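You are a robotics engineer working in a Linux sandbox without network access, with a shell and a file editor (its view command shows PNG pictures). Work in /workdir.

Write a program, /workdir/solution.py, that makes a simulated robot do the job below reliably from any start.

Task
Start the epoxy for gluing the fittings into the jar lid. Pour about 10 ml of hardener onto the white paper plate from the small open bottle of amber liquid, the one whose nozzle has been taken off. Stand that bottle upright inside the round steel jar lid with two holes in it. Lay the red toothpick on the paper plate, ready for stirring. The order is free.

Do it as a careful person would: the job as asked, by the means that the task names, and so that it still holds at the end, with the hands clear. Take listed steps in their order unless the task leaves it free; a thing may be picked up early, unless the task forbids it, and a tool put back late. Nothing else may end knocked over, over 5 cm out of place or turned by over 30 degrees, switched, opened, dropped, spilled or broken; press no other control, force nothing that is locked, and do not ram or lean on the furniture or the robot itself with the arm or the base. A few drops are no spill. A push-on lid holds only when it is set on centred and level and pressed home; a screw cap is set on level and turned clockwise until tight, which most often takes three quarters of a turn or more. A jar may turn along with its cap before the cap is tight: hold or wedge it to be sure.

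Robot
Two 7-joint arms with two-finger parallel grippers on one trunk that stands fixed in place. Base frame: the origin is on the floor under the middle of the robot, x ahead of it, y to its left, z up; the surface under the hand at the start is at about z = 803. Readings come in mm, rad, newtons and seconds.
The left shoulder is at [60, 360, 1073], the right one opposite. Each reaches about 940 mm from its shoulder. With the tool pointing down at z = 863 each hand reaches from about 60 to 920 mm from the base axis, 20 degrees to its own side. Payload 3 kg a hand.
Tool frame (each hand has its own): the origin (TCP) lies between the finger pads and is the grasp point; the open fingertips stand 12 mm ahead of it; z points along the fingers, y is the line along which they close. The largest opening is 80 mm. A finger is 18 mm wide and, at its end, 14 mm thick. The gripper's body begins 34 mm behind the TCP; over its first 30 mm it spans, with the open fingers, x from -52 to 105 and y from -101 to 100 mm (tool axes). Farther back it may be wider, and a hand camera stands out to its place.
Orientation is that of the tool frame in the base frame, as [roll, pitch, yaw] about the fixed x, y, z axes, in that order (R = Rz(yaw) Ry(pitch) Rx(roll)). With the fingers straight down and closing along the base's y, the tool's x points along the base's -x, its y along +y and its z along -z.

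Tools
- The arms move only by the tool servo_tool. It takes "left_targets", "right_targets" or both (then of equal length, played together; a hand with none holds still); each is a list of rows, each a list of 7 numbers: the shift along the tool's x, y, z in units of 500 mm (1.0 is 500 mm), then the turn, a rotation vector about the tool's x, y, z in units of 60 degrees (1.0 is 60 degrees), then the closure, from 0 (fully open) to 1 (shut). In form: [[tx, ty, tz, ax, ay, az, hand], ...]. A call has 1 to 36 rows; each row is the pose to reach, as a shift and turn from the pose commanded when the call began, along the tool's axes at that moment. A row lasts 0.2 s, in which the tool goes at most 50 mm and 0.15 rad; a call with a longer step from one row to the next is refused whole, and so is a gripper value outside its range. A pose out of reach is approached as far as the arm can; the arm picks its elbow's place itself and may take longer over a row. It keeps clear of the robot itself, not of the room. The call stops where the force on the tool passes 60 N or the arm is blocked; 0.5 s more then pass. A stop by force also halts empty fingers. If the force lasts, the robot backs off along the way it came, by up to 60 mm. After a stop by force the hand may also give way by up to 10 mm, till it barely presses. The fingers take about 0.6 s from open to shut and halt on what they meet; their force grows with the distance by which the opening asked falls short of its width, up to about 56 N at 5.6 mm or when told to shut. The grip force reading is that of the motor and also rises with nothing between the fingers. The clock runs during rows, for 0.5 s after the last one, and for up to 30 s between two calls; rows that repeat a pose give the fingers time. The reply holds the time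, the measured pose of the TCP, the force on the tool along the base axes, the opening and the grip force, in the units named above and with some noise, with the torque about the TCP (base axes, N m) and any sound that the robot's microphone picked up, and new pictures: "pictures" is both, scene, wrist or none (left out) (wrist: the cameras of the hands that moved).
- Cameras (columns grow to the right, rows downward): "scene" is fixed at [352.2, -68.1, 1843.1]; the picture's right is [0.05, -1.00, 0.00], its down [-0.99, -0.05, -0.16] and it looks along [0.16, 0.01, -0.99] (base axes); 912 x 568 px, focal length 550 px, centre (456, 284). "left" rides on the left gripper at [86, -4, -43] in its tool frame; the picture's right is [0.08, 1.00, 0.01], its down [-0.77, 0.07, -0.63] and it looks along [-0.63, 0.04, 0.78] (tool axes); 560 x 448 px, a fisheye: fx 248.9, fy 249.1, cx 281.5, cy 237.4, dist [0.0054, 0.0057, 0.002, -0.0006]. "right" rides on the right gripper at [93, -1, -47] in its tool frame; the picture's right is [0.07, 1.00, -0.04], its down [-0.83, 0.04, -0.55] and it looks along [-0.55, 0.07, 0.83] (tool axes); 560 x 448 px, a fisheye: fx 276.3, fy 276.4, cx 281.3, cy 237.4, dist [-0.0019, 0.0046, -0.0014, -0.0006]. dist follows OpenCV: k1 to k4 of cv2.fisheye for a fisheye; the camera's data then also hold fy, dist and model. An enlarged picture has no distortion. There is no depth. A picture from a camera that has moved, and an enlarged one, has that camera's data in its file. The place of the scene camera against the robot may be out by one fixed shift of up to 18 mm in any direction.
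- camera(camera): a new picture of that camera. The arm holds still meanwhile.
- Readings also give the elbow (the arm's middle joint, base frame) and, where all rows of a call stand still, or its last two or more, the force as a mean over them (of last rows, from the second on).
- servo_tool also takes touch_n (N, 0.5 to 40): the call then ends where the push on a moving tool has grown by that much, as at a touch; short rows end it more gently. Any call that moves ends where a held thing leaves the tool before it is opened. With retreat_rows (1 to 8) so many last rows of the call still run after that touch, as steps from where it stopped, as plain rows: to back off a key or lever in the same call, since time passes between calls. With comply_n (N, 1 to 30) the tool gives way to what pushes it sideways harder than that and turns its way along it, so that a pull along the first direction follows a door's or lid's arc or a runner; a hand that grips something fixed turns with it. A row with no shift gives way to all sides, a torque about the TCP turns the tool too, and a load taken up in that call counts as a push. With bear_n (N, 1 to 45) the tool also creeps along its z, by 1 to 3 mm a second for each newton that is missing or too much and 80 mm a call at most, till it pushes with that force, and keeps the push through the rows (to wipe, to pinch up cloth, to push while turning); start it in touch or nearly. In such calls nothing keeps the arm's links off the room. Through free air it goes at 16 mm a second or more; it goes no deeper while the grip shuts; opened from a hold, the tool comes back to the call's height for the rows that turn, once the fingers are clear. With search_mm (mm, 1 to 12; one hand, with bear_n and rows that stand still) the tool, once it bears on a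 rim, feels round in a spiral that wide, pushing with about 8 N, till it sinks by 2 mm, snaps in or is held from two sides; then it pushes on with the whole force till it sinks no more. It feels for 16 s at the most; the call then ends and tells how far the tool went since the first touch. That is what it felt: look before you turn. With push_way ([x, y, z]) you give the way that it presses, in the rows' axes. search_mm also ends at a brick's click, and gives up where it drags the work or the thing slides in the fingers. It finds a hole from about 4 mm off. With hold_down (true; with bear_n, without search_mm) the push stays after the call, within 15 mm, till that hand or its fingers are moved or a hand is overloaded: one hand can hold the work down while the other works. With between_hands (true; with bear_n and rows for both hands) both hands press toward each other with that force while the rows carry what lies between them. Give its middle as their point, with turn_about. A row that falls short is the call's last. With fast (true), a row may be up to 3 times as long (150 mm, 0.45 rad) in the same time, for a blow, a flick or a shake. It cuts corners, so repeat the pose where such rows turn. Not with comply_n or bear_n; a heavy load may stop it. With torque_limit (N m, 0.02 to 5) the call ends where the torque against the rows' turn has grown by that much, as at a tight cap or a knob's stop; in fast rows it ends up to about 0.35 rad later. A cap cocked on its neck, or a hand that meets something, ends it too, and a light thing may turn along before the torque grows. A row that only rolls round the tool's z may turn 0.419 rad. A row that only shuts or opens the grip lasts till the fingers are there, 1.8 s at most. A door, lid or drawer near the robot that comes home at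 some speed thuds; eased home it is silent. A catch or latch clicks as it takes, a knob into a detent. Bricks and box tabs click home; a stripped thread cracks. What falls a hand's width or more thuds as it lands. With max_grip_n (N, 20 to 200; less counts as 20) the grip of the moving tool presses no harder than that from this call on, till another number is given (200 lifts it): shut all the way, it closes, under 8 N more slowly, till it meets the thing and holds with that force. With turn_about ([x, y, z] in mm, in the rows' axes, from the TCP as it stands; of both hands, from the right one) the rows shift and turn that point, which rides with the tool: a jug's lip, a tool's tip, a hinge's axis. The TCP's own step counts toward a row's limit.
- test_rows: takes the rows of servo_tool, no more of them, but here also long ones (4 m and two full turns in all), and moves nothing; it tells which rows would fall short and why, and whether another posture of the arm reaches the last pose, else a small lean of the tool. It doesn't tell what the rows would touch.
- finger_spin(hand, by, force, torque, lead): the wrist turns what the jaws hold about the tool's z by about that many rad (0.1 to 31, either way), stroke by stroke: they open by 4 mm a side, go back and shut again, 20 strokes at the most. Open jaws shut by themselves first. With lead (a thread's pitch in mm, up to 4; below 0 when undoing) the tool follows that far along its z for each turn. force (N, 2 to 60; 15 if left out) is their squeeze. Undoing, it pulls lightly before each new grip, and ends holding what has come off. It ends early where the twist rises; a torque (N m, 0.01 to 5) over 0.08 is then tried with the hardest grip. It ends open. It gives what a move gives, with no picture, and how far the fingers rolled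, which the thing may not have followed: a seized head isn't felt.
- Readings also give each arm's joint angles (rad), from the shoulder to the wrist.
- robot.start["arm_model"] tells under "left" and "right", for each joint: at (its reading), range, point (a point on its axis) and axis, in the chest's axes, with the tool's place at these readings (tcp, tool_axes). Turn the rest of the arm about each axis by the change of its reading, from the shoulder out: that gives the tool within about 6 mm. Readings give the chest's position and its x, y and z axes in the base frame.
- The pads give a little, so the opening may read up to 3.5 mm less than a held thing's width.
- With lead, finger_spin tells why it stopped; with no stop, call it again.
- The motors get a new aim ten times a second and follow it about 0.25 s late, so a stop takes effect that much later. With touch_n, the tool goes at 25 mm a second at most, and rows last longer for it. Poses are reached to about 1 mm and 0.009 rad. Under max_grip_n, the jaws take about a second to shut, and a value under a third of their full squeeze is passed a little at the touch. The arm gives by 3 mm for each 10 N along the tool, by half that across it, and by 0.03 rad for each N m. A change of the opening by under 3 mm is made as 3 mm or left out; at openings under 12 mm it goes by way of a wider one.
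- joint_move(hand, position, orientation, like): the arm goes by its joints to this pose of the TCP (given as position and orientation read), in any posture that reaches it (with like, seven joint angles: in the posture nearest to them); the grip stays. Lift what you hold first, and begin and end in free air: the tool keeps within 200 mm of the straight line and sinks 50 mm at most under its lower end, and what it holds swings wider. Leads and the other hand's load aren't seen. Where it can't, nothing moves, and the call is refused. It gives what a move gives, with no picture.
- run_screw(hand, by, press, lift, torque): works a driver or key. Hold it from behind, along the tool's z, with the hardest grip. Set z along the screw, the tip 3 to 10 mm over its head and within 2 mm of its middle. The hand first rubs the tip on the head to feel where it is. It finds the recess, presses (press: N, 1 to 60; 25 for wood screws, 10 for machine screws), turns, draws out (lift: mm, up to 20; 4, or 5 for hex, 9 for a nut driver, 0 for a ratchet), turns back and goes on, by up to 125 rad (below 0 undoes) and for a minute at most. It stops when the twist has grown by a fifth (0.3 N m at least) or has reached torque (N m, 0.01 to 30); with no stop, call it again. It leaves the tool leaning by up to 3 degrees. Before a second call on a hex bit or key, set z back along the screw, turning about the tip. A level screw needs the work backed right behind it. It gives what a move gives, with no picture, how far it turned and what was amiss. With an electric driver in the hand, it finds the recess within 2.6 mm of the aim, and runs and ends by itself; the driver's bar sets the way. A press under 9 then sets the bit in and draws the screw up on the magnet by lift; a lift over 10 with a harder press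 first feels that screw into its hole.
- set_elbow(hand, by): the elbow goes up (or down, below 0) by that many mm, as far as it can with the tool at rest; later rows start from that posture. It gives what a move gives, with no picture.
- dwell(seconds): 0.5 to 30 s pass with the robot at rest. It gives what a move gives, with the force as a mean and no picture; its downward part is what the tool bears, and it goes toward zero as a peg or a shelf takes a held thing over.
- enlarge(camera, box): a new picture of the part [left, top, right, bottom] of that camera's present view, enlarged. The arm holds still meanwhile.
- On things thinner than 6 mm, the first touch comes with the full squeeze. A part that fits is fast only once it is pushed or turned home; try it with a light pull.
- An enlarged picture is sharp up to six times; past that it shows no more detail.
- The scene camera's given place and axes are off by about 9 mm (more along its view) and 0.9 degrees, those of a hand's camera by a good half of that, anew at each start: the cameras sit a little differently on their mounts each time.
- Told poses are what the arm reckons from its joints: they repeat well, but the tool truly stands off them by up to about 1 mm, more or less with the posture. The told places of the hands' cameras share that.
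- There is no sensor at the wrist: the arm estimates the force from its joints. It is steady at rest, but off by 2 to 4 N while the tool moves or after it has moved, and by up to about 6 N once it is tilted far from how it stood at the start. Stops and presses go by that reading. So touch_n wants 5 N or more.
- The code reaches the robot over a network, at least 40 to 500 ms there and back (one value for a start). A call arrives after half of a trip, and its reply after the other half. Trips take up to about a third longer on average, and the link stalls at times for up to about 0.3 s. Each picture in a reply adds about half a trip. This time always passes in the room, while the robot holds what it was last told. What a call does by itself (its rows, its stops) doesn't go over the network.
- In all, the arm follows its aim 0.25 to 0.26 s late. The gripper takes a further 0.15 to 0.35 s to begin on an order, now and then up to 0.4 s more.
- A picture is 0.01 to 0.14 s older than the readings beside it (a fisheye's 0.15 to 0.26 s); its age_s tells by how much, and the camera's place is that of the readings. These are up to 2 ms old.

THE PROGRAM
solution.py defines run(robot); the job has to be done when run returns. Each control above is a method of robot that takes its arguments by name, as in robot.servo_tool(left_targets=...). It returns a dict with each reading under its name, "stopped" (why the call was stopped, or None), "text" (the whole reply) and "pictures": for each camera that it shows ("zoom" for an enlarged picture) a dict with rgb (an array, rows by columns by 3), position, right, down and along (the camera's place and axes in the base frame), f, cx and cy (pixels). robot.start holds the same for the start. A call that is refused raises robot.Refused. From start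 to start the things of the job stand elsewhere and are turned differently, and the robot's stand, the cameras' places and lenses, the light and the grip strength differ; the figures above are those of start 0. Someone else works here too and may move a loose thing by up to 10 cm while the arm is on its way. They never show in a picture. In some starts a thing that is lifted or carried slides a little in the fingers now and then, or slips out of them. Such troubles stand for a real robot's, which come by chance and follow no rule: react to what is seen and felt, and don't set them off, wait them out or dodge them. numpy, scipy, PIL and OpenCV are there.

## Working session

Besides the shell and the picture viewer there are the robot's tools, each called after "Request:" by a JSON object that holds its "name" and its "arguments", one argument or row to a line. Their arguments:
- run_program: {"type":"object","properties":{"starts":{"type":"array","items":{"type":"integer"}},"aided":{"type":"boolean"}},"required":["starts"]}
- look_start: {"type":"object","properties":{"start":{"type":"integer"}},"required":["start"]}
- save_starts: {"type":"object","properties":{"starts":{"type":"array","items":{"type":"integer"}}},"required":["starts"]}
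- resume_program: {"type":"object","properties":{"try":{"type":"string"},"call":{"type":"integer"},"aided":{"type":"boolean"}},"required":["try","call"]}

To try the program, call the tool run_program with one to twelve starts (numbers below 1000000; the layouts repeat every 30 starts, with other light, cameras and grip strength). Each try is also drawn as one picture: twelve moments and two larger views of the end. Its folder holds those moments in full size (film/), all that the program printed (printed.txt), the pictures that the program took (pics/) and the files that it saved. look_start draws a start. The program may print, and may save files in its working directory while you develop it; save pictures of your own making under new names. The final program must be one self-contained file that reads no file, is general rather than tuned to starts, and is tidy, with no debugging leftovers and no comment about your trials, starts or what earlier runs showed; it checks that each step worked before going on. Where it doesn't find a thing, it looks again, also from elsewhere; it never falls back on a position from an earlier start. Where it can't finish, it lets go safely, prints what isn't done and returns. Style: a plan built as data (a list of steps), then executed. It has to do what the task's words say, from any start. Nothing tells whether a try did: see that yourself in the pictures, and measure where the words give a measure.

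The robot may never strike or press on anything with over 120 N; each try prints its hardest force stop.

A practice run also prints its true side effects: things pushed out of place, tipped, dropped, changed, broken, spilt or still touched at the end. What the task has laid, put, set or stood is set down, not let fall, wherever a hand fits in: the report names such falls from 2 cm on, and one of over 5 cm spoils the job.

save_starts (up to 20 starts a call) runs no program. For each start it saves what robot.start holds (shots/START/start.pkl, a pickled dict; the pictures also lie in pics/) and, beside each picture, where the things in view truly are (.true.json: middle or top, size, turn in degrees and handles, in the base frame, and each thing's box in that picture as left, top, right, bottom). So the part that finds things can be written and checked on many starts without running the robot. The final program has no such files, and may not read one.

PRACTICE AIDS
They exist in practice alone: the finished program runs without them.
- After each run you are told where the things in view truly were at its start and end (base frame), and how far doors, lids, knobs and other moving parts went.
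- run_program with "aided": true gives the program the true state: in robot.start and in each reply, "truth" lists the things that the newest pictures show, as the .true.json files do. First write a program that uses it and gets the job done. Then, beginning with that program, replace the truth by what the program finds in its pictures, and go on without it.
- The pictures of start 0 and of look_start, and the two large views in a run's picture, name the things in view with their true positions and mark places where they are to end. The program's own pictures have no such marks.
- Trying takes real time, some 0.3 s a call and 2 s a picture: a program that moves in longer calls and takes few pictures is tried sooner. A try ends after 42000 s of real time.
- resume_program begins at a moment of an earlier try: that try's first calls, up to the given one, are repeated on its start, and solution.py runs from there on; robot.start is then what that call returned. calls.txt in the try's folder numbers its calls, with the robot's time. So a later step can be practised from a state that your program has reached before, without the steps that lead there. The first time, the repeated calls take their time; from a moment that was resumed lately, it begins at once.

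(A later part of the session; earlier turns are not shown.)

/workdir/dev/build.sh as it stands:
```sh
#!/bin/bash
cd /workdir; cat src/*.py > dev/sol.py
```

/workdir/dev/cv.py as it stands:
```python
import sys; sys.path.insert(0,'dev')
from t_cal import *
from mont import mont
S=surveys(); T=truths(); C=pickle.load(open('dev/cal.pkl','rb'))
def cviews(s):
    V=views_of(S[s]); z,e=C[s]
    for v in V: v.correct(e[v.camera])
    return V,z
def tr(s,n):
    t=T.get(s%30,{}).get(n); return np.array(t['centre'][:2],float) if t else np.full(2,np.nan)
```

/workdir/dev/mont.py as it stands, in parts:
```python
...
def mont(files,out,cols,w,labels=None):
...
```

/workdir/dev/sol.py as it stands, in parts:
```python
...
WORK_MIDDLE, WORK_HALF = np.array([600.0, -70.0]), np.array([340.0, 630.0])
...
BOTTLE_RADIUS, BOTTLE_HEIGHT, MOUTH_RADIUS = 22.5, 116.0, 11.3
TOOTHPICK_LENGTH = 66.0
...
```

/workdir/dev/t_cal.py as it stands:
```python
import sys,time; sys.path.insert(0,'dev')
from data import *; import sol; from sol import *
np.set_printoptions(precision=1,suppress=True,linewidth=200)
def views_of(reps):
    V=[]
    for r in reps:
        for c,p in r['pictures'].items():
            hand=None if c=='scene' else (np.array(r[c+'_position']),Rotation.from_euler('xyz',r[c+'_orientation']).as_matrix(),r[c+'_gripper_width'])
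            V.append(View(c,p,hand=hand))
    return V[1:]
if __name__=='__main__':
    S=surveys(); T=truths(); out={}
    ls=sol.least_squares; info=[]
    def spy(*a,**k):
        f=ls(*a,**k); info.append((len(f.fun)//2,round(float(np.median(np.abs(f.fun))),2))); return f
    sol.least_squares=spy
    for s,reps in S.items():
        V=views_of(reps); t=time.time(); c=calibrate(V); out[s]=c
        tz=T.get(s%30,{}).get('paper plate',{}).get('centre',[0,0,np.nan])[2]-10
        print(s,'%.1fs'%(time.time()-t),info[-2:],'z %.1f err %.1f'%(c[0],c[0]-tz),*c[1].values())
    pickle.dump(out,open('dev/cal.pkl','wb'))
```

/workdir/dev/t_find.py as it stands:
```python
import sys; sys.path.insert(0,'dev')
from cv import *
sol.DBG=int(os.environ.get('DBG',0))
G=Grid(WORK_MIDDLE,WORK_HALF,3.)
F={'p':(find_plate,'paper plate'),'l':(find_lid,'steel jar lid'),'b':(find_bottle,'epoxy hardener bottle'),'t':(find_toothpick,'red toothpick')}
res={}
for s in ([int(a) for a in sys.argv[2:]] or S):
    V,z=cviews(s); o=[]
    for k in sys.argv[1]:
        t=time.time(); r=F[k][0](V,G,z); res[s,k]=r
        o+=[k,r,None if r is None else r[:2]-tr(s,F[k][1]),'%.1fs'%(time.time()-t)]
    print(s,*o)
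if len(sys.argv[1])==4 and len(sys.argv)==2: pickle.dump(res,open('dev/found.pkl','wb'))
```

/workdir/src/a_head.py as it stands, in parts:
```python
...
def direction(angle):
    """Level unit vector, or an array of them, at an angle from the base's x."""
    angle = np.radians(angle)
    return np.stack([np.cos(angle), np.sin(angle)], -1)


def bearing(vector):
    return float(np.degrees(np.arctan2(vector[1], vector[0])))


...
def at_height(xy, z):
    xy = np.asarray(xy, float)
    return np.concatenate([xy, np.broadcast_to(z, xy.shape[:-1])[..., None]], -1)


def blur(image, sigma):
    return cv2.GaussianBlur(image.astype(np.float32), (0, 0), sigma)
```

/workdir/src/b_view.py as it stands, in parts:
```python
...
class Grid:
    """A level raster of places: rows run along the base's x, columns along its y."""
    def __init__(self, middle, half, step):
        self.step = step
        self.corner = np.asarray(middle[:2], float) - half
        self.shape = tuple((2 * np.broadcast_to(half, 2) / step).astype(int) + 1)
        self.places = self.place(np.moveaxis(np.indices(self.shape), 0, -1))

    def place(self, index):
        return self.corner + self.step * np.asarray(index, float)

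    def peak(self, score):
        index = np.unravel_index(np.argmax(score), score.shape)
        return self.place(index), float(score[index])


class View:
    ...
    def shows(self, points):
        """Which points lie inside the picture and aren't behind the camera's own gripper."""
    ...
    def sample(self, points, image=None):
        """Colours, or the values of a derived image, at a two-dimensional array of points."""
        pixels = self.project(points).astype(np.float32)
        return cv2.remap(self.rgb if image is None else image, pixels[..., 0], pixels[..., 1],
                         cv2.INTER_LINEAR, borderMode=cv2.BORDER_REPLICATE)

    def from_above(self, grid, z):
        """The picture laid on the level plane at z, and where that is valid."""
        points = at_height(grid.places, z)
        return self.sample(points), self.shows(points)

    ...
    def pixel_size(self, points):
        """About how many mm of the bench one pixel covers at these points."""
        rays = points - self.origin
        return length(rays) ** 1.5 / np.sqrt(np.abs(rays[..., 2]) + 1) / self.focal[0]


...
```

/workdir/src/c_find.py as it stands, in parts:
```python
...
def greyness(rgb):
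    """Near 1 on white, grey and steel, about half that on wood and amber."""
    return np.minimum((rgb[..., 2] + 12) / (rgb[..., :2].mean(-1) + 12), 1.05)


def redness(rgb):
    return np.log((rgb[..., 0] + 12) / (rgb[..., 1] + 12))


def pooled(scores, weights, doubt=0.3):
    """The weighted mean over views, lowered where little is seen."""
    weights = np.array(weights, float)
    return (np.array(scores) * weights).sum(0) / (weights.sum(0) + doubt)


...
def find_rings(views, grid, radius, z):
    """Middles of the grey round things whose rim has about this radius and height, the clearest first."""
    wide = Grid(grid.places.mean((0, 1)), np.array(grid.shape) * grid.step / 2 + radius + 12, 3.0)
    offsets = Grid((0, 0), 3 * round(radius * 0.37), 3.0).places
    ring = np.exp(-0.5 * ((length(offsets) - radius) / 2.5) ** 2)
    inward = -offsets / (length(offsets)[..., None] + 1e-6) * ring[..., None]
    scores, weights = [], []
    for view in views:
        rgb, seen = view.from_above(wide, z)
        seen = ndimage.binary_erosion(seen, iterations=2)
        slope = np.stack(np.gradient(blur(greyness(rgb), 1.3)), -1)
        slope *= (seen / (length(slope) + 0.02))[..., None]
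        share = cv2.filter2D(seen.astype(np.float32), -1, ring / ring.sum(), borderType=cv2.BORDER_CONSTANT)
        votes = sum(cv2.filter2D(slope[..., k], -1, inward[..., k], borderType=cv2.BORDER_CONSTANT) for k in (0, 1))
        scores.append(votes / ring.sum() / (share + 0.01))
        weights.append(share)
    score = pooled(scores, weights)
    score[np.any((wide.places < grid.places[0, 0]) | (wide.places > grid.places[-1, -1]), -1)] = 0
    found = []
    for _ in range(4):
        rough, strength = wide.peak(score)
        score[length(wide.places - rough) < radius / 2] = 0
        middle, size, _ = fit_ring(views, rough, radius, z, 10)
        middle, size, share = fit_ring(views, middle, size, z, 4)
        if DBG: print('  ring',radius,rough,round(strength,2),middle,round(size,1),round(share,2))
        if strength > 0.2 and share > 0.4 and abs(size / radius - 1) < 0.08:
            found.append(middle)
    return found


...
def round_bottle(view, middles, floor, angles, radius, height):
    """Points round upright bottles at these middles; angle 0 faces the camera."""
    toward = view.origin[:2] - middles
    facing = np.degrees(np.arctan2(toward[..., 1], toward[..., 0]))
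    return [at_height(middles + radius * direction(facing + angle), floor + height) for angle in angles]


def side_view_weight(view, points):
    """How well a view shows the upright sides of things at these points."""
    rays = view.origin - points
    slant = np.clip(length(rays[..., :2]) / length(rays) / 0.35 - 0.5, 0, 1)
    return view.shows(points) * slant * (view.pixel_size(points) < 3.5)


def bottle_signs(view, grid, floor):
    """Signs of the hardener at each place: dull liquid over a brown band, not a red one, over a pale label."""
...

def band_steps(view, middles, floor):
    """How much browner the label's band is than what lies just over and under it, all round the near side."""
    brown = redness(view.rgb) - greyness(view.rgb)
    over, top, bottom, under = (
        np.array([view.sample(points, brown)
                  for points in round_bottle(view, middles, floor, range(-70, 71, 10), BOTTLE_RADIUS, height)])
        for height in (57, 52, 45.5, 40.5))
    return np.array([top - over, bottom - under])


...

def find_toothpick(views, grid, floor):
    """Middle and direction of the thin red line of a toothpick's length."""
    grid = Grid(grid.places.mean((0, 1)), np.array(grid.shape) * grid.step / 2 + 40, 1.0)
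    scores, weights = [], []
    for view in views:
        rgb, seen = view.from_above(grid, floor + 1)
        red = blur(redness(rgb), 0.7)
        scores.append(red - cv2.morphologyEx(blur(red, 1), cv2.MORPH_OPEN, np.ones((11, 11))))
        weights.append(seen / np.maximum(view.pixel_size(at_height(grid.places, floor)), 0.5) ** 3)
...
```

View /workdir/view/a.png

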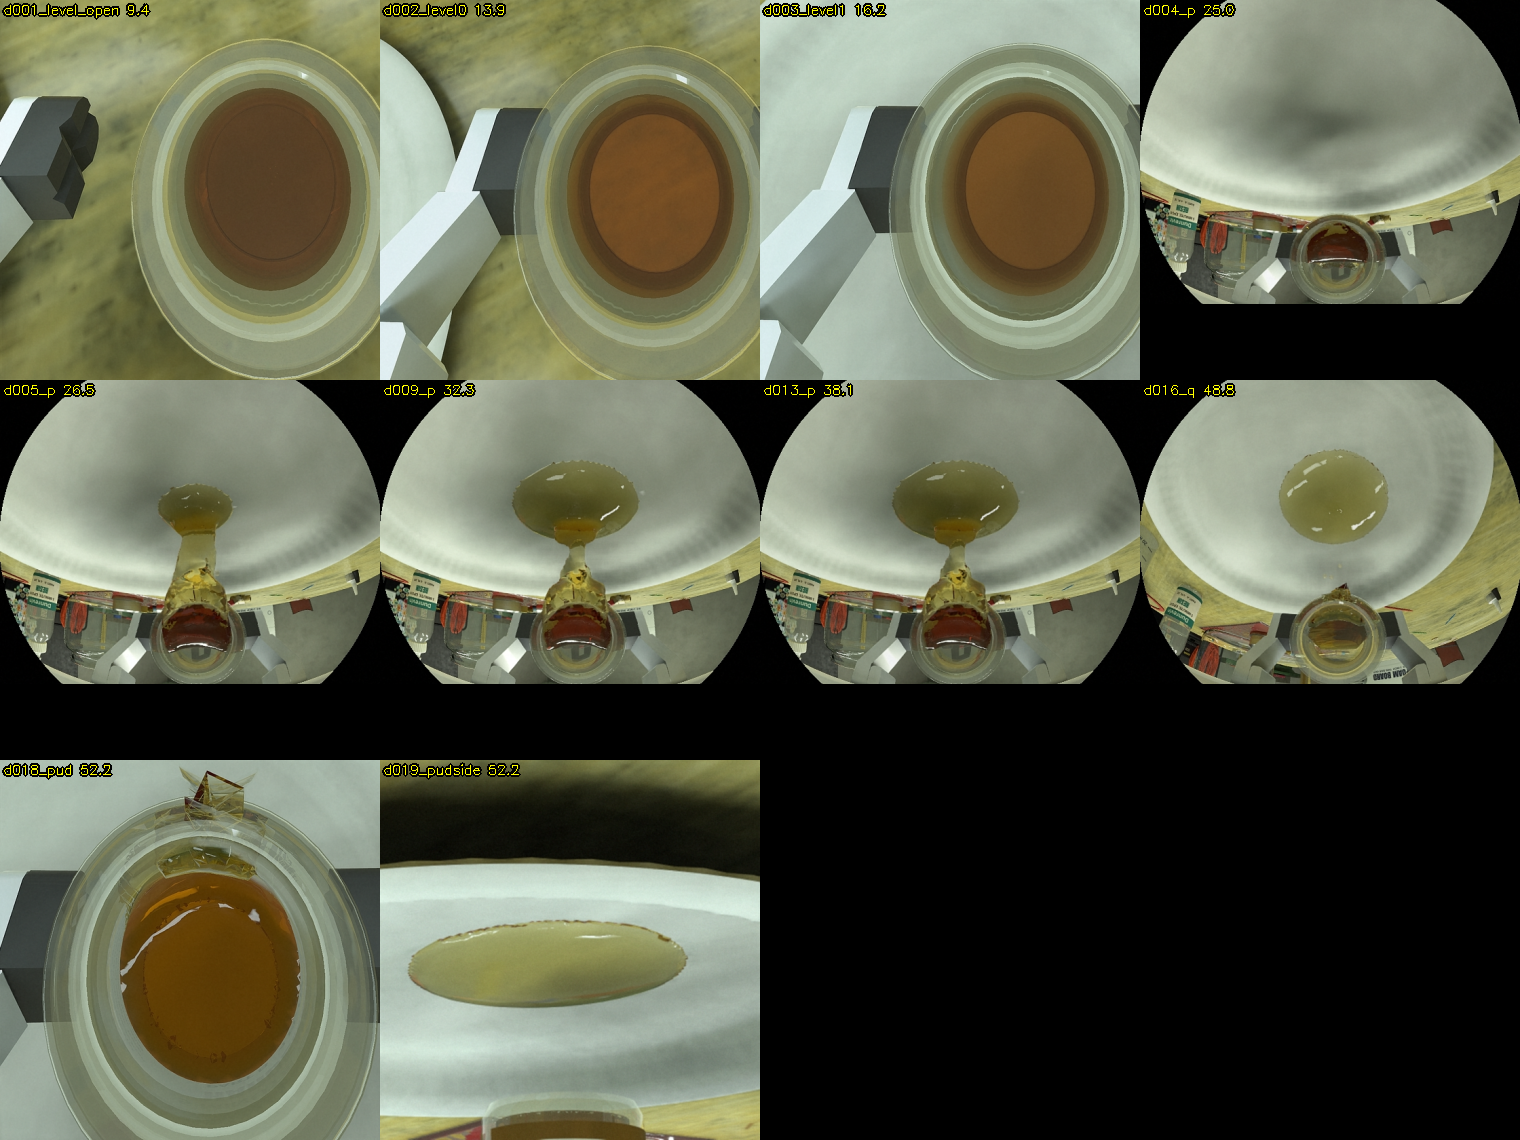

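```bash
cd /workdir; python3 - <<'E'
s=open('src/c_find.py').read()
a=s.index('def band_steps'); b=s.index('def find_toothpick')
s=s[:a]+'''def band_sharpness(view, grid, floor):
    """How well the two edges of the brown band fit a bottle at each place."""
    brown = redness(view.rgb) - greyness(view.rgb)
    total = np.zeros(grid.shape)
    for height, sign in ((56.5, -1), (52.5, 1), (45, 1), (41, -1)):
        for points in round_bottle(view, grid.places, floor, range(-80, 81, 10), BOTTLE_RADIUS, height):
            total += sign * view.sample(points, brown)
    return total


def find_bottle(views, grid, bench):
    """Middle of the upright hardener bottle."""
    weights = [side_view_weight(view, at_height(grid.places, bench + 50))[None] for view in views]
    rough, strength = grid.peak(pooled([bottle_signs(view, grid, bench) for view in views], weights, 0.1).min(0))
    if strength < 0.4:
        return None
    near = Grid(rough, 8, 0.5)
    seeing = [view for view in views if view.shows(at_height(rough, bench + 50))]
    return near.peak(blur(sum(band_sharpness(view, near, bench) for view in seeing), 2))[0]


def red_lines(views, grid, z):
    """How much redder each place is than its close surroundings, leaving out the edges of broad red things."""
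    lines, weights = [], []
    for view in views:
        rgb, seen = view.from_above(grid, z)
        red = blur(redness(rgb), 0.7)
        ground = cv2.morphologyEx(blur(red, 1), cv2.MORPH_OPEN, np.ones((11, 11)))
        lines.append(red - cv2.dilate(ground, np.ones((13, 13))))
        weights.append(seen / np.maximum(view.pixel_size(at_height(grid.places, z)), 0.5) ** 3)
    return pooled(lines, weights, doubt=0.02)


def find_toothpick(views, grid, floor):
    """Middle and direction of the thin red line of a toothpick's length, as x, y and an angle."""
    grid = Grid(grid.middle, grid.half + 40, 1.0)
    red = red_lines(views, grid, floor + 1)
    along, across = np.meshgrid(np.arange(-55.0, 56), np.arange(-9.0, 10), indexing="ij")
    labels, _ = ndimage.label(ndimage.binary_dilation(red > 0.06, iterations=2))
    best, best_strength = None, 0.07
    for index, box in enumerate(ndimage.find_objects(labels), 1):
        part = (labels[box] == index) * red[box]
        if not 40 < np.hypot(*part.shape) < 110:
            continue
        body = grid.places[box][part > 0.5 * np.percentile(part[part > 0.06], 90)]
        angle = bearing(np.linalg.svd(body - body.mean(0), full_matrices=False)[2][0])
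        ends = np.percentile((body - body.mean(0)) @ direction(angle), (0.5, 99.5))
        middle = body.mean(0) + ends.mean() * direction(angle)
        strip = grid.read(red, middle + along[..., None] * direction(angle) + across[..., None] * direction(angle + 90))
        line = np.percentile(strip[np.abs(along[:, 0]) < 27, 8:11].max(1), 30)
        strength = line - np.percentile(np.abs(strip[(np.abs(across) > 4) | (np.abs(along) > 41)]), 90)
        if DBG and strength>0.02: print('  pick',middle,round(strength,2),np.ptp(ends).round())
        if strength > best_strength and 0.7 < np.ptp(ends) / TOOTHPICK_LENGTH < 1.15:
            best, best_strength = np.append(middle, angle), strength
    return best


def wood_share(views, grid, z, bench):
    """For each place at the height z, the share of the views that see bare wood through it."""
    woods, weights = [], []
    for view in views:
        rgb, seen = view.from_above(grid, bench)
        grey, red = np.percentile(greyness(rgb)[seen], 25), np.percentile(redness(rgb)[seen], 70)
        rgb, seen = view.from_above(grid, z)
        woods.append((np.abs(greyness(rgb) - grey) < 0.15) & (np.abs(redness(rgb) - red) < 0.12))
        weights.append(seen)
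    return pooled(woods, weights, doubt=0.01)


DBG=0
'''
open('src/c_find.py','w').write(s.replace("wide = Grid(grid.places.mean((0, 1)), np.array(grid.shape) * grid.step / 2 + radius + 12, 3.0)","wide = Grid(grid.middle, grid.half + radius + 12, 3.0)").replace("score[np.any((wide.places < grid.places[0, 0]) | (wide.places > grid.places[-1, -1]), -1)] = 0","score[np.any(np.abs(wide.places - grid.middle) > grid.half, -1)] = 0"))
s=open('src/b_view.py').read()
s=s.replace('''        self.step = step
        self.corner = np.asarray(middle[:2], float) - half
''','''        self.middle, self.half, self.step = np.asarray(middle[:2], float), half, step
        self.corner = self.middle - half
''').replace('''    def peak(self, score):''','''    def read(self, image, places):
        return ndimage.map_coordinates(image, np.moveaxis(places - self.corner, -1, 0) / self.step, order=1)

    def peak(self, score):''')
open('src/b_view.py','w').write(s)
E
bash dev/build.sh; DBG=1 timeout 550 python3 dev/t_find.py plbt | grep -v -e ring -e holes | cut -c1-150 | sed 's/\[nan nan\]//g'
cat > dev/t_cl.py <<'E'
import sys; sys.path.insert(0,'dev')
from cv import *
G=Grid(WORK_MIDDLE,WORK_HALF+100,4.)
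ims=[]
for s in S:
    V,z=cviews(s)
    rgb,_=V[-1].from_above(G,z); rgb=rgb.astype(np.uint8)
    tall=wood_share(V,G,z+45,z)<0.05
    bare=ndimage.distance_transform_edt(wood_share(V,G,z,z)>0.6)*4>45
    rgb[tall]=rgb[tall]//2+np.array([127,0,0],np.uint8); rgb[bare]=rgb[bare]//2+np.array([0,60,100],np.uint8)
    ims.append(rgb[::-1,::-1,::-1].copy())
mont(ims,'view/a.png',5,366,[str(s) for s in S])
E
python3 dev/t_cl.py
```

```text
  pick [559.  40.] 0.17 56.0
0 p [771.8 -16.4] [-2.2 -0.4] 0.9s l [ 430.2 -241.5] [ 0.2 -0.5] 0.7s b [529.5 289.5] [ 0.5 -0.5] 2.4s t [559.   40.   24.5] [-0.  0.] 3.0s
  pick [488.7 199.9] 0.18 55.0
2 p [730.6 -12.7]  0.8s l [ 475.4 -140.4]  0.8s b [367.5 204. ]  2.5s t [488.7 199.9   8.5]  3.2s
  pick [490.8 319.1] 0.22 55.0
3 p [ 563.9 -270.6] [-0.1  1.4] 0.8s l [720.3 160.3] [-2.7 -1.7] 0.8s b [484.5  82.5] [-0.5 -0.5] 2.5s t [490.8 319.1  62.8] [-1.2  0.1] 2.9s
  pick [597.7  90.5] 0.14 55.0
6 p [ 716.7 -121.5] [-2.3 -0.5] 0.8s l [ 365.7 -547.6] [-0.3  3.4] 0.8s b [441. 277.] [0. 1.] 2.5s t [597.7  90.5   3.4] [0.7 0.5] 3.1s
  pick [521.2  70.1] 0.2 55.0
9 p [744.  -67.6] [-2.  -1.6] 0.8s l [ 525.2 -502.8] [-0.8  2.2] 0.7s b [544.5 374. ] [-0.5 -1. ] 2.4s t [521.2  70.1  73.1] [0.2 0.1] 2.8s
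  pick [569.4  17.3] 0.19 55.0
  pick [978.9 329.5] 0.02 75.0
10 p [720.6   3.1] [-2.4 -1.9] 0.8s l [ 524.9 -379.5] [-2.1 -0.5] 0.7s b [429.5 137. ] [-0.5  0. ] 2.6s t [569.4  17.3  59.7] [0.4 0.3] 3.0s
  pick [633.8 191.5] 0.2 56.0
11 p [720.7  23.4] [-2.3  0.4] 0.8s l [ 464.5 -233.1] [ 1.5 -1.1] 0.7s b [447.   3.] [0. 1.] 2.3s t [633.8 191.5  78.4] [-0.2  0.5] 2.8s
  pick [571.7 190.6] 0.21 55.0
12 p [494.7 -72.5]  0.8s l [730.7  89.9]  0.7s b [427.  433.5]  2.5s t [571.7 190.6 -68.7]  2.9s
  pick [519.  204.8] 0.2 56.0
13 p [662.5  29.2]  0.8s l [ 480.9 -389.6]  0.8s b [461.  31.]  2.4s t [519.  204.8  28.1]  2.6s
  pick [434.7 219.2] 0.2 56.0
14 p [642.9  72.4] [-1.1 -0.6] 0.7s l [ 431.2 -287.3] [ 0.2 -0.3] 0.7s b [421.   98.5] [1.  0.5] 2.5s t [434.7 219.2  29.8] [0.7 0.2] 3.0s
  pick [548.3   7. ] 0.2 56.0
15 p [ 481.4 -444.4] [0.4 2.6] 0.8s l [743.3   0.4] [-3.7 -0.6] 0.7s b [420. 153.] [ 0. -1.] 2.2s t [548.3   7.   36.6] [ 0.3 -0. ] 2.6s
  pick [470.7  36.7] 0.25 55.0
16 p [ 482.3 -411. ] [-1.7  2. ] 0.7s l [693.6  17.3] [-3.4 -2.7] 0.7s b [431. 141.] [-1. -1.] 2.4s t [470.7  36.7  64.6] [-0.3 -0.3] 3.0s
  pick [425.  164.5] 0.16 56.0
17 p [716.9  20.6] [-2.1  0.6] 0.8s l [ 435.2 -225.4] [ 0.2 -1.4] 0.7s b [403.5  48. ] [0.5 0. ] 2.5s t [425.  164.5  56.9] [0.  0.5] 2.9s
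  pick [641.  333.6] 0.24 55.0
18 p [742.  -54.7]  0.8s l [ 523.4 -356.6]  0.7s b [419.   32.5]  2.3s t [641.  333.6  90.5]  2.9s
  pick [457.  -29.6] 0.17 56.0
19 p [739.9 -76.2] [-3.1  0.8] 0.7s l [ 504.3 -377.4] [-1.7 -0.4] 0.7s b [416.  341.5] [0.  1.5] 2.3s t [457.  -29.6 -16.5] [-0.   1.4] 2.9s
  pick [616.5 136.2] 0.13 54.0
20 p [766.5 -53.9] [-2.5 -0.9] 0.8s l [ 528.  -254.7] [-2.  -0.7] 0.7s b [548. 138.] [-1. -1.] 2.4s t [ 616.5  136.2 -101.2] [-0.5  0.2] 3.1s
  pick [474.1 -55.6] 0.25 56.0
21 p [682.3 -86. ] [-1.7 -1. ] 0.8s l [ 379.4 -425.1] [5.4 2.9] 0.7s b [452.5 216. ] [-0.5  1. ] 2.5s t [474.1 -55.6  56.1] [0.1 0.4] 3.0s
  pick [610.7 180.4] 0.19 56.0
22 p [580.7  14.2]  0.8s l [ 477.3 -304. ]  0.7s b [485. 357.]  2.4s t [610.7 180.4  38.5]  2.9s
  pick [642.7 111.2] 0.21 53.0
23 p [ 429.  -450.6] [1.  2.4] 0.8s l [680.4 -41.9] [-2.6 -0.9] 0.7s b [540. 180.] [0. 1.] 2.6s t [642.7 111.2   8.8] [-0.3  0.2] 3.0s
  pick [448.1 164.4] 0.18 55.0
24 p [697.5  18.3]  0.8s l [ 432.4 -128.3]  0.7s b [619.5 366. ]  2.3s t [448.1 164.4  53.2]  2.9s
  pick [623.4 140.4] 0.15 53.0
25 p [735.4 -81.4] [-2.6 -0.4] 0.8s l [ 532.  -327.8] [-2.  -0.8] 0.7s b [472.5 -22.5] [-0.5 -0.5] 2.5s t [ 623.4  140.4 -104.4] [-0.6 -0.6] 3.1s
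  pick [527.4 -38.1] 0.12 55.0
26 p [725.5 -59.3]  0.8s l [ 419.8 -304.2]  0.7s b [406. 155.]  2.5s t [527.4 -38.1 -40. ]  2.9s
  pick [677.  302.4] 0.16 56.0
  pick [ 841.5 -676.5] 0.04 98.0
27 p [ 503.8 -111.7]  0.8s l [741.5 118. ]  0.7s b [389.  441.5]  2.3s t [677.  302.4 -23.7]  2.9s
  pick [653.5 248.5] 0.19 55.0
28 p [755.2 -22.7] [-1.8 -0.7] 0.8s l [ 481.2 -286.7] [ 1.2 -2.7] 0.7s b [459. 241.] [0. 0.] 2.3s t [653.5 248.5  40.7] [-0.5 -0.5] 2.9s
  pick [717.4 150.2] 0.19 54.0
29 p [707.7 -45.7] [-1.3 -1.7] 0.8s l [ 478.2 -421.6] [ 1.2 -0.6] 0.7s b [526.5  28. ] [0.5 0. ] 2.4s t [717.4 150.2  27.5] [-0.6 -0.8] 2.8s
  pick [831.8 330.3] 0.11 54.0
31 p [792.1 -20.9] [-2.9 -0.9] 0.8s l [ 460.7 -373.5] [ 0.7 -0.5] 0.8s b [452.5 290. ] [-0.5  0. ] 2.6s t [831.8 330.3  67.8]  3.1s
  pick [710.5 241.5] 0.19 54.0
34 p [745.4  62.5] [-1.6 -1.5] 0.8s l [ 533.7 -291.1] [-0.3 -1.1] 0.7s b [533.5  93.5] [ 0.5 -0.5] 2.4s t [710.5 241.5 -51.7] [-0.5 -0.5] 3.1s
  pick [606.5 -42.6] 0.16 56.0
35 p [776.4 -86.6] [-3.6 -1.6] 0.8s l [ 430.7 -384.1] [-2.3 -1.1] 0.8s b [558.   34.5] [-1.  -0.5] 2.7s t [606.5 -42.6  12.6] [-0.5 -0.6] 3.3s
  pick [436.4  90. ] 0.1 53.0
37 p [684.9 132.9] [-2.1 -0.1] 0.8s l [ 451.5 -227.4] [-0.5 -2.4] 0.7s b [459. 142.] [-1.  0.] 2.6s t [436.4  90.  -56.9] [-0.6 -0. ] 3.1s
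  pick [476.5 130.5] 0.27 57.0
38 p [ 601.1 -296.8] [0.1 0.2] 0.8s l [791.8  79.1] [-2.2 -3.9] 0.8s b [567.  175.5] [ 0.  -0.5] 2.6s t [476.5 130.5  64.7] [0.5 0.5] 3.1s
```

View /workdir/view/a.png

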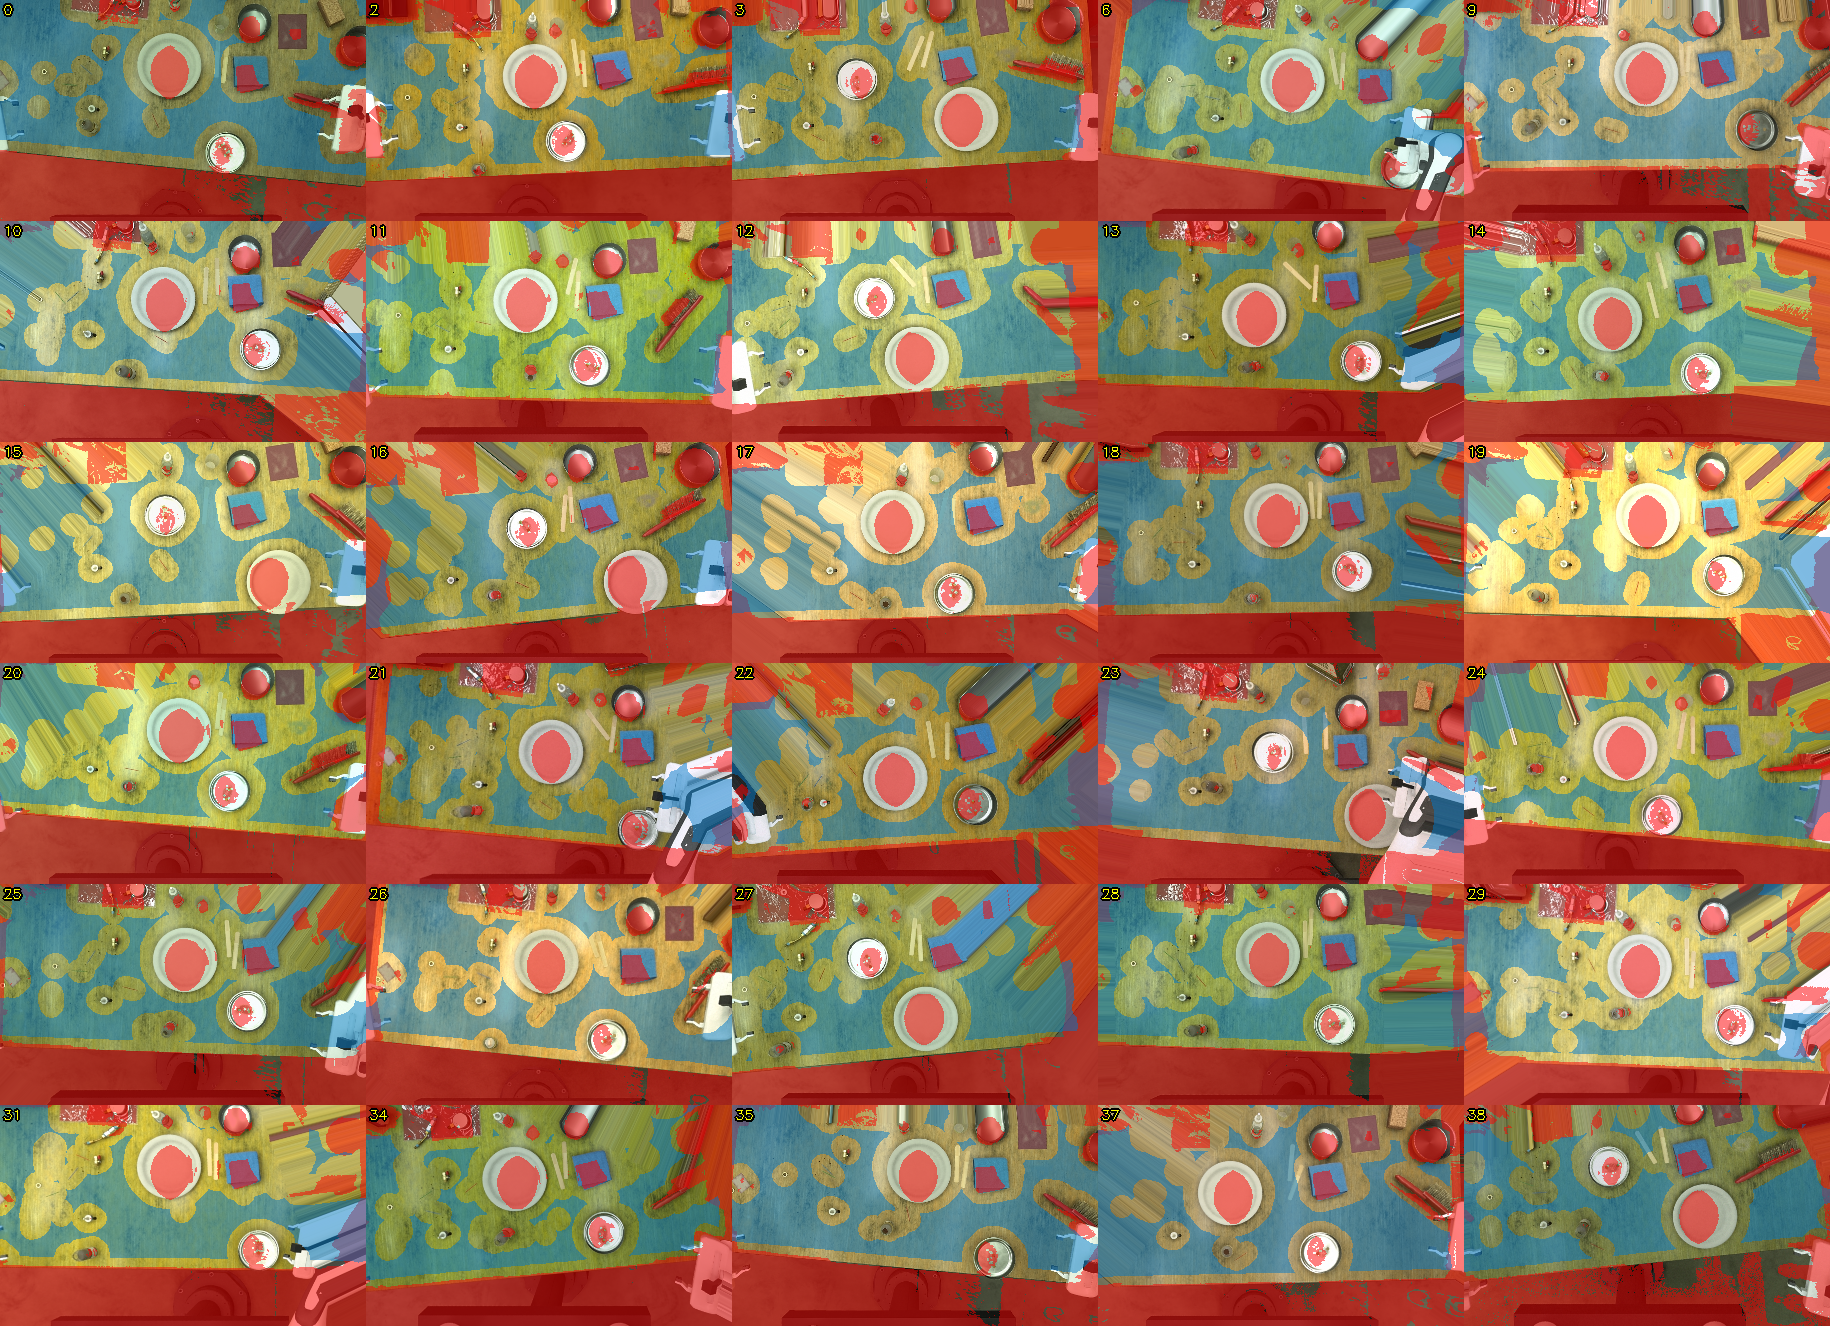

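```bash
cd /workdir; python3 - <<'E'
import numpy as np
# volume left at each tilt
zs=np.arange(1.25,116,.5); r=np.interp(zs,[0,86,96.5,104,116],[21.4,21.4,16.6,10.4,10.4])
def vol(t):
    t=np.radians(t); lip=116*np.cos(t)-10.4*np.sin(t)
    u=np.clip((zs*np.cos(t)-lip)/np.sin(t)/r,-1,1)
    return (r**2*(np.arccos(u)-u*np.sqrt(1-u*u))).sum()*.5/1000
for t in range(55,101,3): print(t,round(vol(t),1))
import pickle
d=pickle.load(open('runs/007_start4/d005_p.pkl','rb')); print({k:v for k,v in d['state'].items() if k not in('truth','arm_model')})
E
cat runs/005_start4/printed.txt | cut -c1-700 | head -40
```

```text
55 132.2
58 129.8
61 126.8
64 123.1
67 118.4
70 112.4
73 104.1
76 92.6
79 78.9
82 64.4
85 49.9
88 36.0
91 23.1
94 12.2
97 5.2
100 2.3
{'stopped': None, 'text': 'clock: 26.5\nleft_position: [739.4, 104.7, 850.4]\nleft_orientation: [-3.133, 0.553, -1.974]\nleft_ft_force: [-0.3, 0.8, -0.1]\nleft_mean force: [-0.3, 0.91, -0.19]\nleft_ft_torque: [-0.1, 0.06, 0.24]\nleft_gripper_width: 43.9\nleft_grasp_force: 16.3\nleft_joint angles: [0.941, 0.974, -0.642, 1.414, -0.04, 0.923, 1.716]\nleft_elbow: [276.0, 147.8, 1195.9]\nright_position: [577.2, -86.0, 915.8]\nright_orientation: [-3.141, 0.7, -2.529]\nright_ft_force: [-0.7, 0.2, -3.0]\nright_mean force: [-0.69, 0.24, -2.74]\nright_ft_torque: [0.19, -0.14, -0.16]\nright_gripper_width: 80.1\nright_grasp_force: 0.1\nright_joint angles: [0.518, 0.319, 0.089, 2.11, 2.246, -0.019, -2.272]\nright_elbow: [210.1, -266.0, 1347.1]\nchest position: [-0.1, -0.1, 1072.9]\nchest axes: [[1.0, 0.0, 0.0], [0.0, 1.0, 0.0], [0.0, 0.0, 1.0]]', 'clock': 26.5, 'left_position': [739.4, 104.7, 850.4], 'left_orientation': [-3.133, 0.553, -1.974], 'left_ft_force': [-0.3, 0.8, -0.1], 'left_ft_torque': [-0.1, 0.06, 0.24], 'left_gripper_width': 43.9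, 'left_grasp_force': 16.3, 'left_joint angles': [0.941, 0.974, -0.642, 1.414, -0.04, 0.923, 1.716], 'left_elbow': [276.0, 147.8, 1195.9], 'right_position': [577.2, -86.0, 915.8], 'right_orientation': [-3.141, 0.7, -2.529], 'right_ft_force': [-0.7, 0.2, -3.0], 'right_ft_torque': [0.19, -0.14, -0.16], 'right_gripper_width': 80.1, 'right_grasp_force': 0.1, 'right_joint angles': [0.518, 0.319, 0.089, 2.11, 2.246, -0.019, -2.272], 'right_elbow': [210.1, -266.0, 1347.1], 'chest position': [-0.1, -0.1, 1072.9], 'chest axes': [[1.0, 0.0, 0.0], [0.0, 1.0, 0.0], [0.0, 0.0, 1.0]], "left joints allow a turn about the tool's z of": [5.76, -0.175], 'left_mean force': [-0.3, 0.91, -0.19], 'right_mean force': [-0.69, 0.24, -2.74], "right joints allow a turn about the tool's z of": [5.061, -1.745]}
clock: 18.8
left_position: [464.7, 132.6, 979.6]
left_orientation: [-3.135, -1.215, -0.517]
left_ft_force: [-1.8, -0.6, -0.4]
left_mean force: [-1.84, -0.6, -0.44]
left_ft_torque: [-0.12, -0.18, 0.2]
left_gripper_width: 0.0
left_grasp_force: 12.2
left_joint angles: [-0.679, -1.41, 1.656, 2.819, 2.852, 0.845, 1.646]
left_elbow: [
[{'name': 'epoxy hardener bottle', 'centre': [533.0, 94.0, 854.0], 'size': [45.0, 45.0, 116.0], 'yaw': -161.0, 'tilt': 0, 'foot_top_z': [796.0, 912.0]}, {'name': 'paper plate', 'centre': [747.0, 64.0, 806.0], 'size': [252.0, 252.0, 20.0], 'yaw': -103.0, 'tilt': 0, 'foot_top_z': [796.0, 816.0]}]
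30 22.4 [{'name': 'epoxy hardener bottle', 'centre': [533.0, 94.0, 854.0], 'size': [45.0, 45.0, 116.0], 'yaw': -161.0, 'tilt': 0, 'foot_top_z': [796.0, 912.0]}, {'name': 'paper plate', 'centre': [747.0, 64.0, 806.0], 'size': [252.0, 252.0, 20.0], 'yaw': -103.0, 'tilt': 0, 'foot_top_z': [796.0, 816.0]}] [-1.637, -1.283, 1.827, 1.878, 2.033, 0.848, 1.976] ["left joints allow a turn about the tool's z of"]
50 27.4 [{'name': 'epoxy hardener bottle', 'centre': [533.0, 94.0, 854.0], 'size': [45.0, 45.0, 116.0], 'yaw': -161.0, 'tilt': 0, 'foot_top_z': [796.0, 912.0]}, {'name': 'paper plate', 'centre': [747.0, 64.0, 806.0], 'size': [252.0, 252.0, 20.0], 'yaw': -103.0, 'tilt': 0, 'foot_top_z': [796.0, 816.0]}] [-1.801, -0.96, 2.087, 1.836, 1.578, 0.635, 2.068] ['left hand out of reach, approached as far as the arm can', "left joints allow a turn about the tool's z of"]
60 32.0 [{'name': 'epoxy hardener bottle', 'centre': [533.0, 94.0, 854.0], 'size': [45.0, 45.0, 116.0], 'yaw': -161.0, 'tilt': 0, 'foot_top_z': [796.0, 912.0]}, {'name': 'paper plate', 'centre': [747.0, 64.0, 806.0], 'size': [252.0, 252.0, 20.0], 'yaw': -103.0, 'tilt': 0, 'foot_top_z': [796.0, 816.0]}] [-1.801, -0.96, 2.087, 1.838, 1.583, 0.637, 2.066] ['left hand out of reach, approached as far as the arm can', "left joints allow a turn about the tool's z of"]
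65 36.5 [{'name': 'epoxy hardener bottle', 'centre': [533.0, 94.0, 854.0], 'size': [45.0, 45.0, 116.0], 'yaw': -161.0, 'tilt': 0, 'foot_top_z': [796.0, 912.0]}, {'name': 'paper plate', 'centre': [747.0, 64.0, 806.0], 'size': [252.0, 252.0, 20.0], 'yaw': -103.0, 'tilt': 0, 'foot_top_z': [796.0, 816.0]}] [-1.796, -0.972, 2.073, 1.834, 1.58, 0.66, 2.07] ['left hand out of reach, approached as far as the arm can', "left joints allow a turn about the tool's z of"]
70 41.2 [{'name': 'epoxy hardener bottle', 'centre': [533.0, 94.0, 854.0], 'size': [45.0, 45.0, 116.0], 'yaw': -161.0, 'tilt': 0, 'foot_top_z': [796.0, 912.0]}, {'name': 'paper plate', 'centre': [747.0, 64.0, 806.0], 'size': [252.0, 252.0, 20.0], 'yaw': -103.0, 'tilt': 0, 'foot_top_z': [796.0, 816.0]}] [-1.796, -0.972, 2.073, 1.834, 1.58, 0.66, 2.07] ['left hand out of reach, approached as far as the arm can', "left joints allow a turn about the tool's z of"]
74 45.7 [{'name': 'epoxy hardener bottle', 'centre': [533.0, 94.0, 854.0], 'size': [45.0, 45.0, 116.0], 'yaw': -161.0, 'tilt': 0, 'foot_top_z': [796.0, 912.0]}, {'name': 'paper plate', 'centre': [747.0, 64.0, 806.0], 'size': [252.0, 252.0, 20.0], 'yaw': -103.0, 'tilt': 0, 'foot_top_z': [796.0, 816.0]}] [-1.744, -1.058, 1.977, 1.84, 1.639, 0.766, 2.068] ['left hand out of reach, approached as far as the arm can', "left joints allow a turn about the tool's z of"]
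78 50.3 [{'name': 'epoxy hardener bottle', 'centre': [533.0, 94.0, 854.0], 'size': [45.0, 45.0, 116.0], 'yaw': -161.0, 'tilt': 0, 'foot_top_z': [796.0, 912.0]}, {'name': 'paper plate', 'centre': [747.0, 64.0, 806.0], 'size': [252.0, 252.0, 20.0], 'yaw': -103.0, 'tilt': 0, 'foot_top_z': [796.0, 816.0]}] [-1.789, -0.976, 2.058, 1.838, 1.567, 0.686, 2.066] ['left hand out of reach, approached as far as the arm can', "left joints allow a turn about the tool's z of"]
82 54.9 [{'name': 'epoxy hardener bottle', 'centre': [533.0, 94.0, 854.0], 'size': [45.0, 45.0, 116.0], 'yaw': -161.0, 'tilt': 0, 'foot_top_z': [796.0, 912.0]}, {'name': 'paper plate', 'centre': [747.0, 64.0, 806.0], 'size': [252.0, 252.0, 20.0], 'yaw': -103.0, 'tilt': 0, 'foot_top_z': [796.0, 816.0]}] [-1.78, -0.991, 2.044, 1.838, 1.581, 0.702, 2.066] ['left hand out of reach, approached as far as the arm can', "left joints allow a turn about the tool's z of"]
86 59.4 [{'name': 'epoxy hardener bottle', 'centre': [533.0, 94.0, 854.0], 'size': [45.0, 45.0, 116.0], 'yaw': -161.0, 'tilt': 0, 'foot_top_z': [796.0, 912.0]}, {'name': 'paper plate', 'centre': [747.0, 64.0, 806.0], 'size': [252.0, 252.0, 20.0], 'yaw': -103.0, 'tilt': 0, 'foot_top_z': [796.0, 816.0]}] [-1.78, -0.991, 2.044, 1.838, 1.581, 0.7, 2.066] ['left hand out of reach, approached as far as the arm can', "left joints allow a turn about the tool's z of"]
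90 64.2 [{'name': 'epoxy hardener bottle', 'centre': [533.0, 94.0, 854.0], 'size': [45.0, 45.0, 116.0], 'yaw': -161.0, 'tilt': 0, 'foot_top_z': [796.0, 912.0]}, {'name': 'paper plate', 'centre': [747.0, 64.0, 806.0], 'size': [252.0, 252.0, 20.0], 'yaw': -103.0, 'tilt': 0, 'foot_top_z': [796.0, 816.0]}] [-1.78, -0.991, 2.044, 1.838, 1.581, 0.7, 2.066] ['left hand out of reach, approached as far as the arm can', "left joints allow a turn about the tool's z of"]
```

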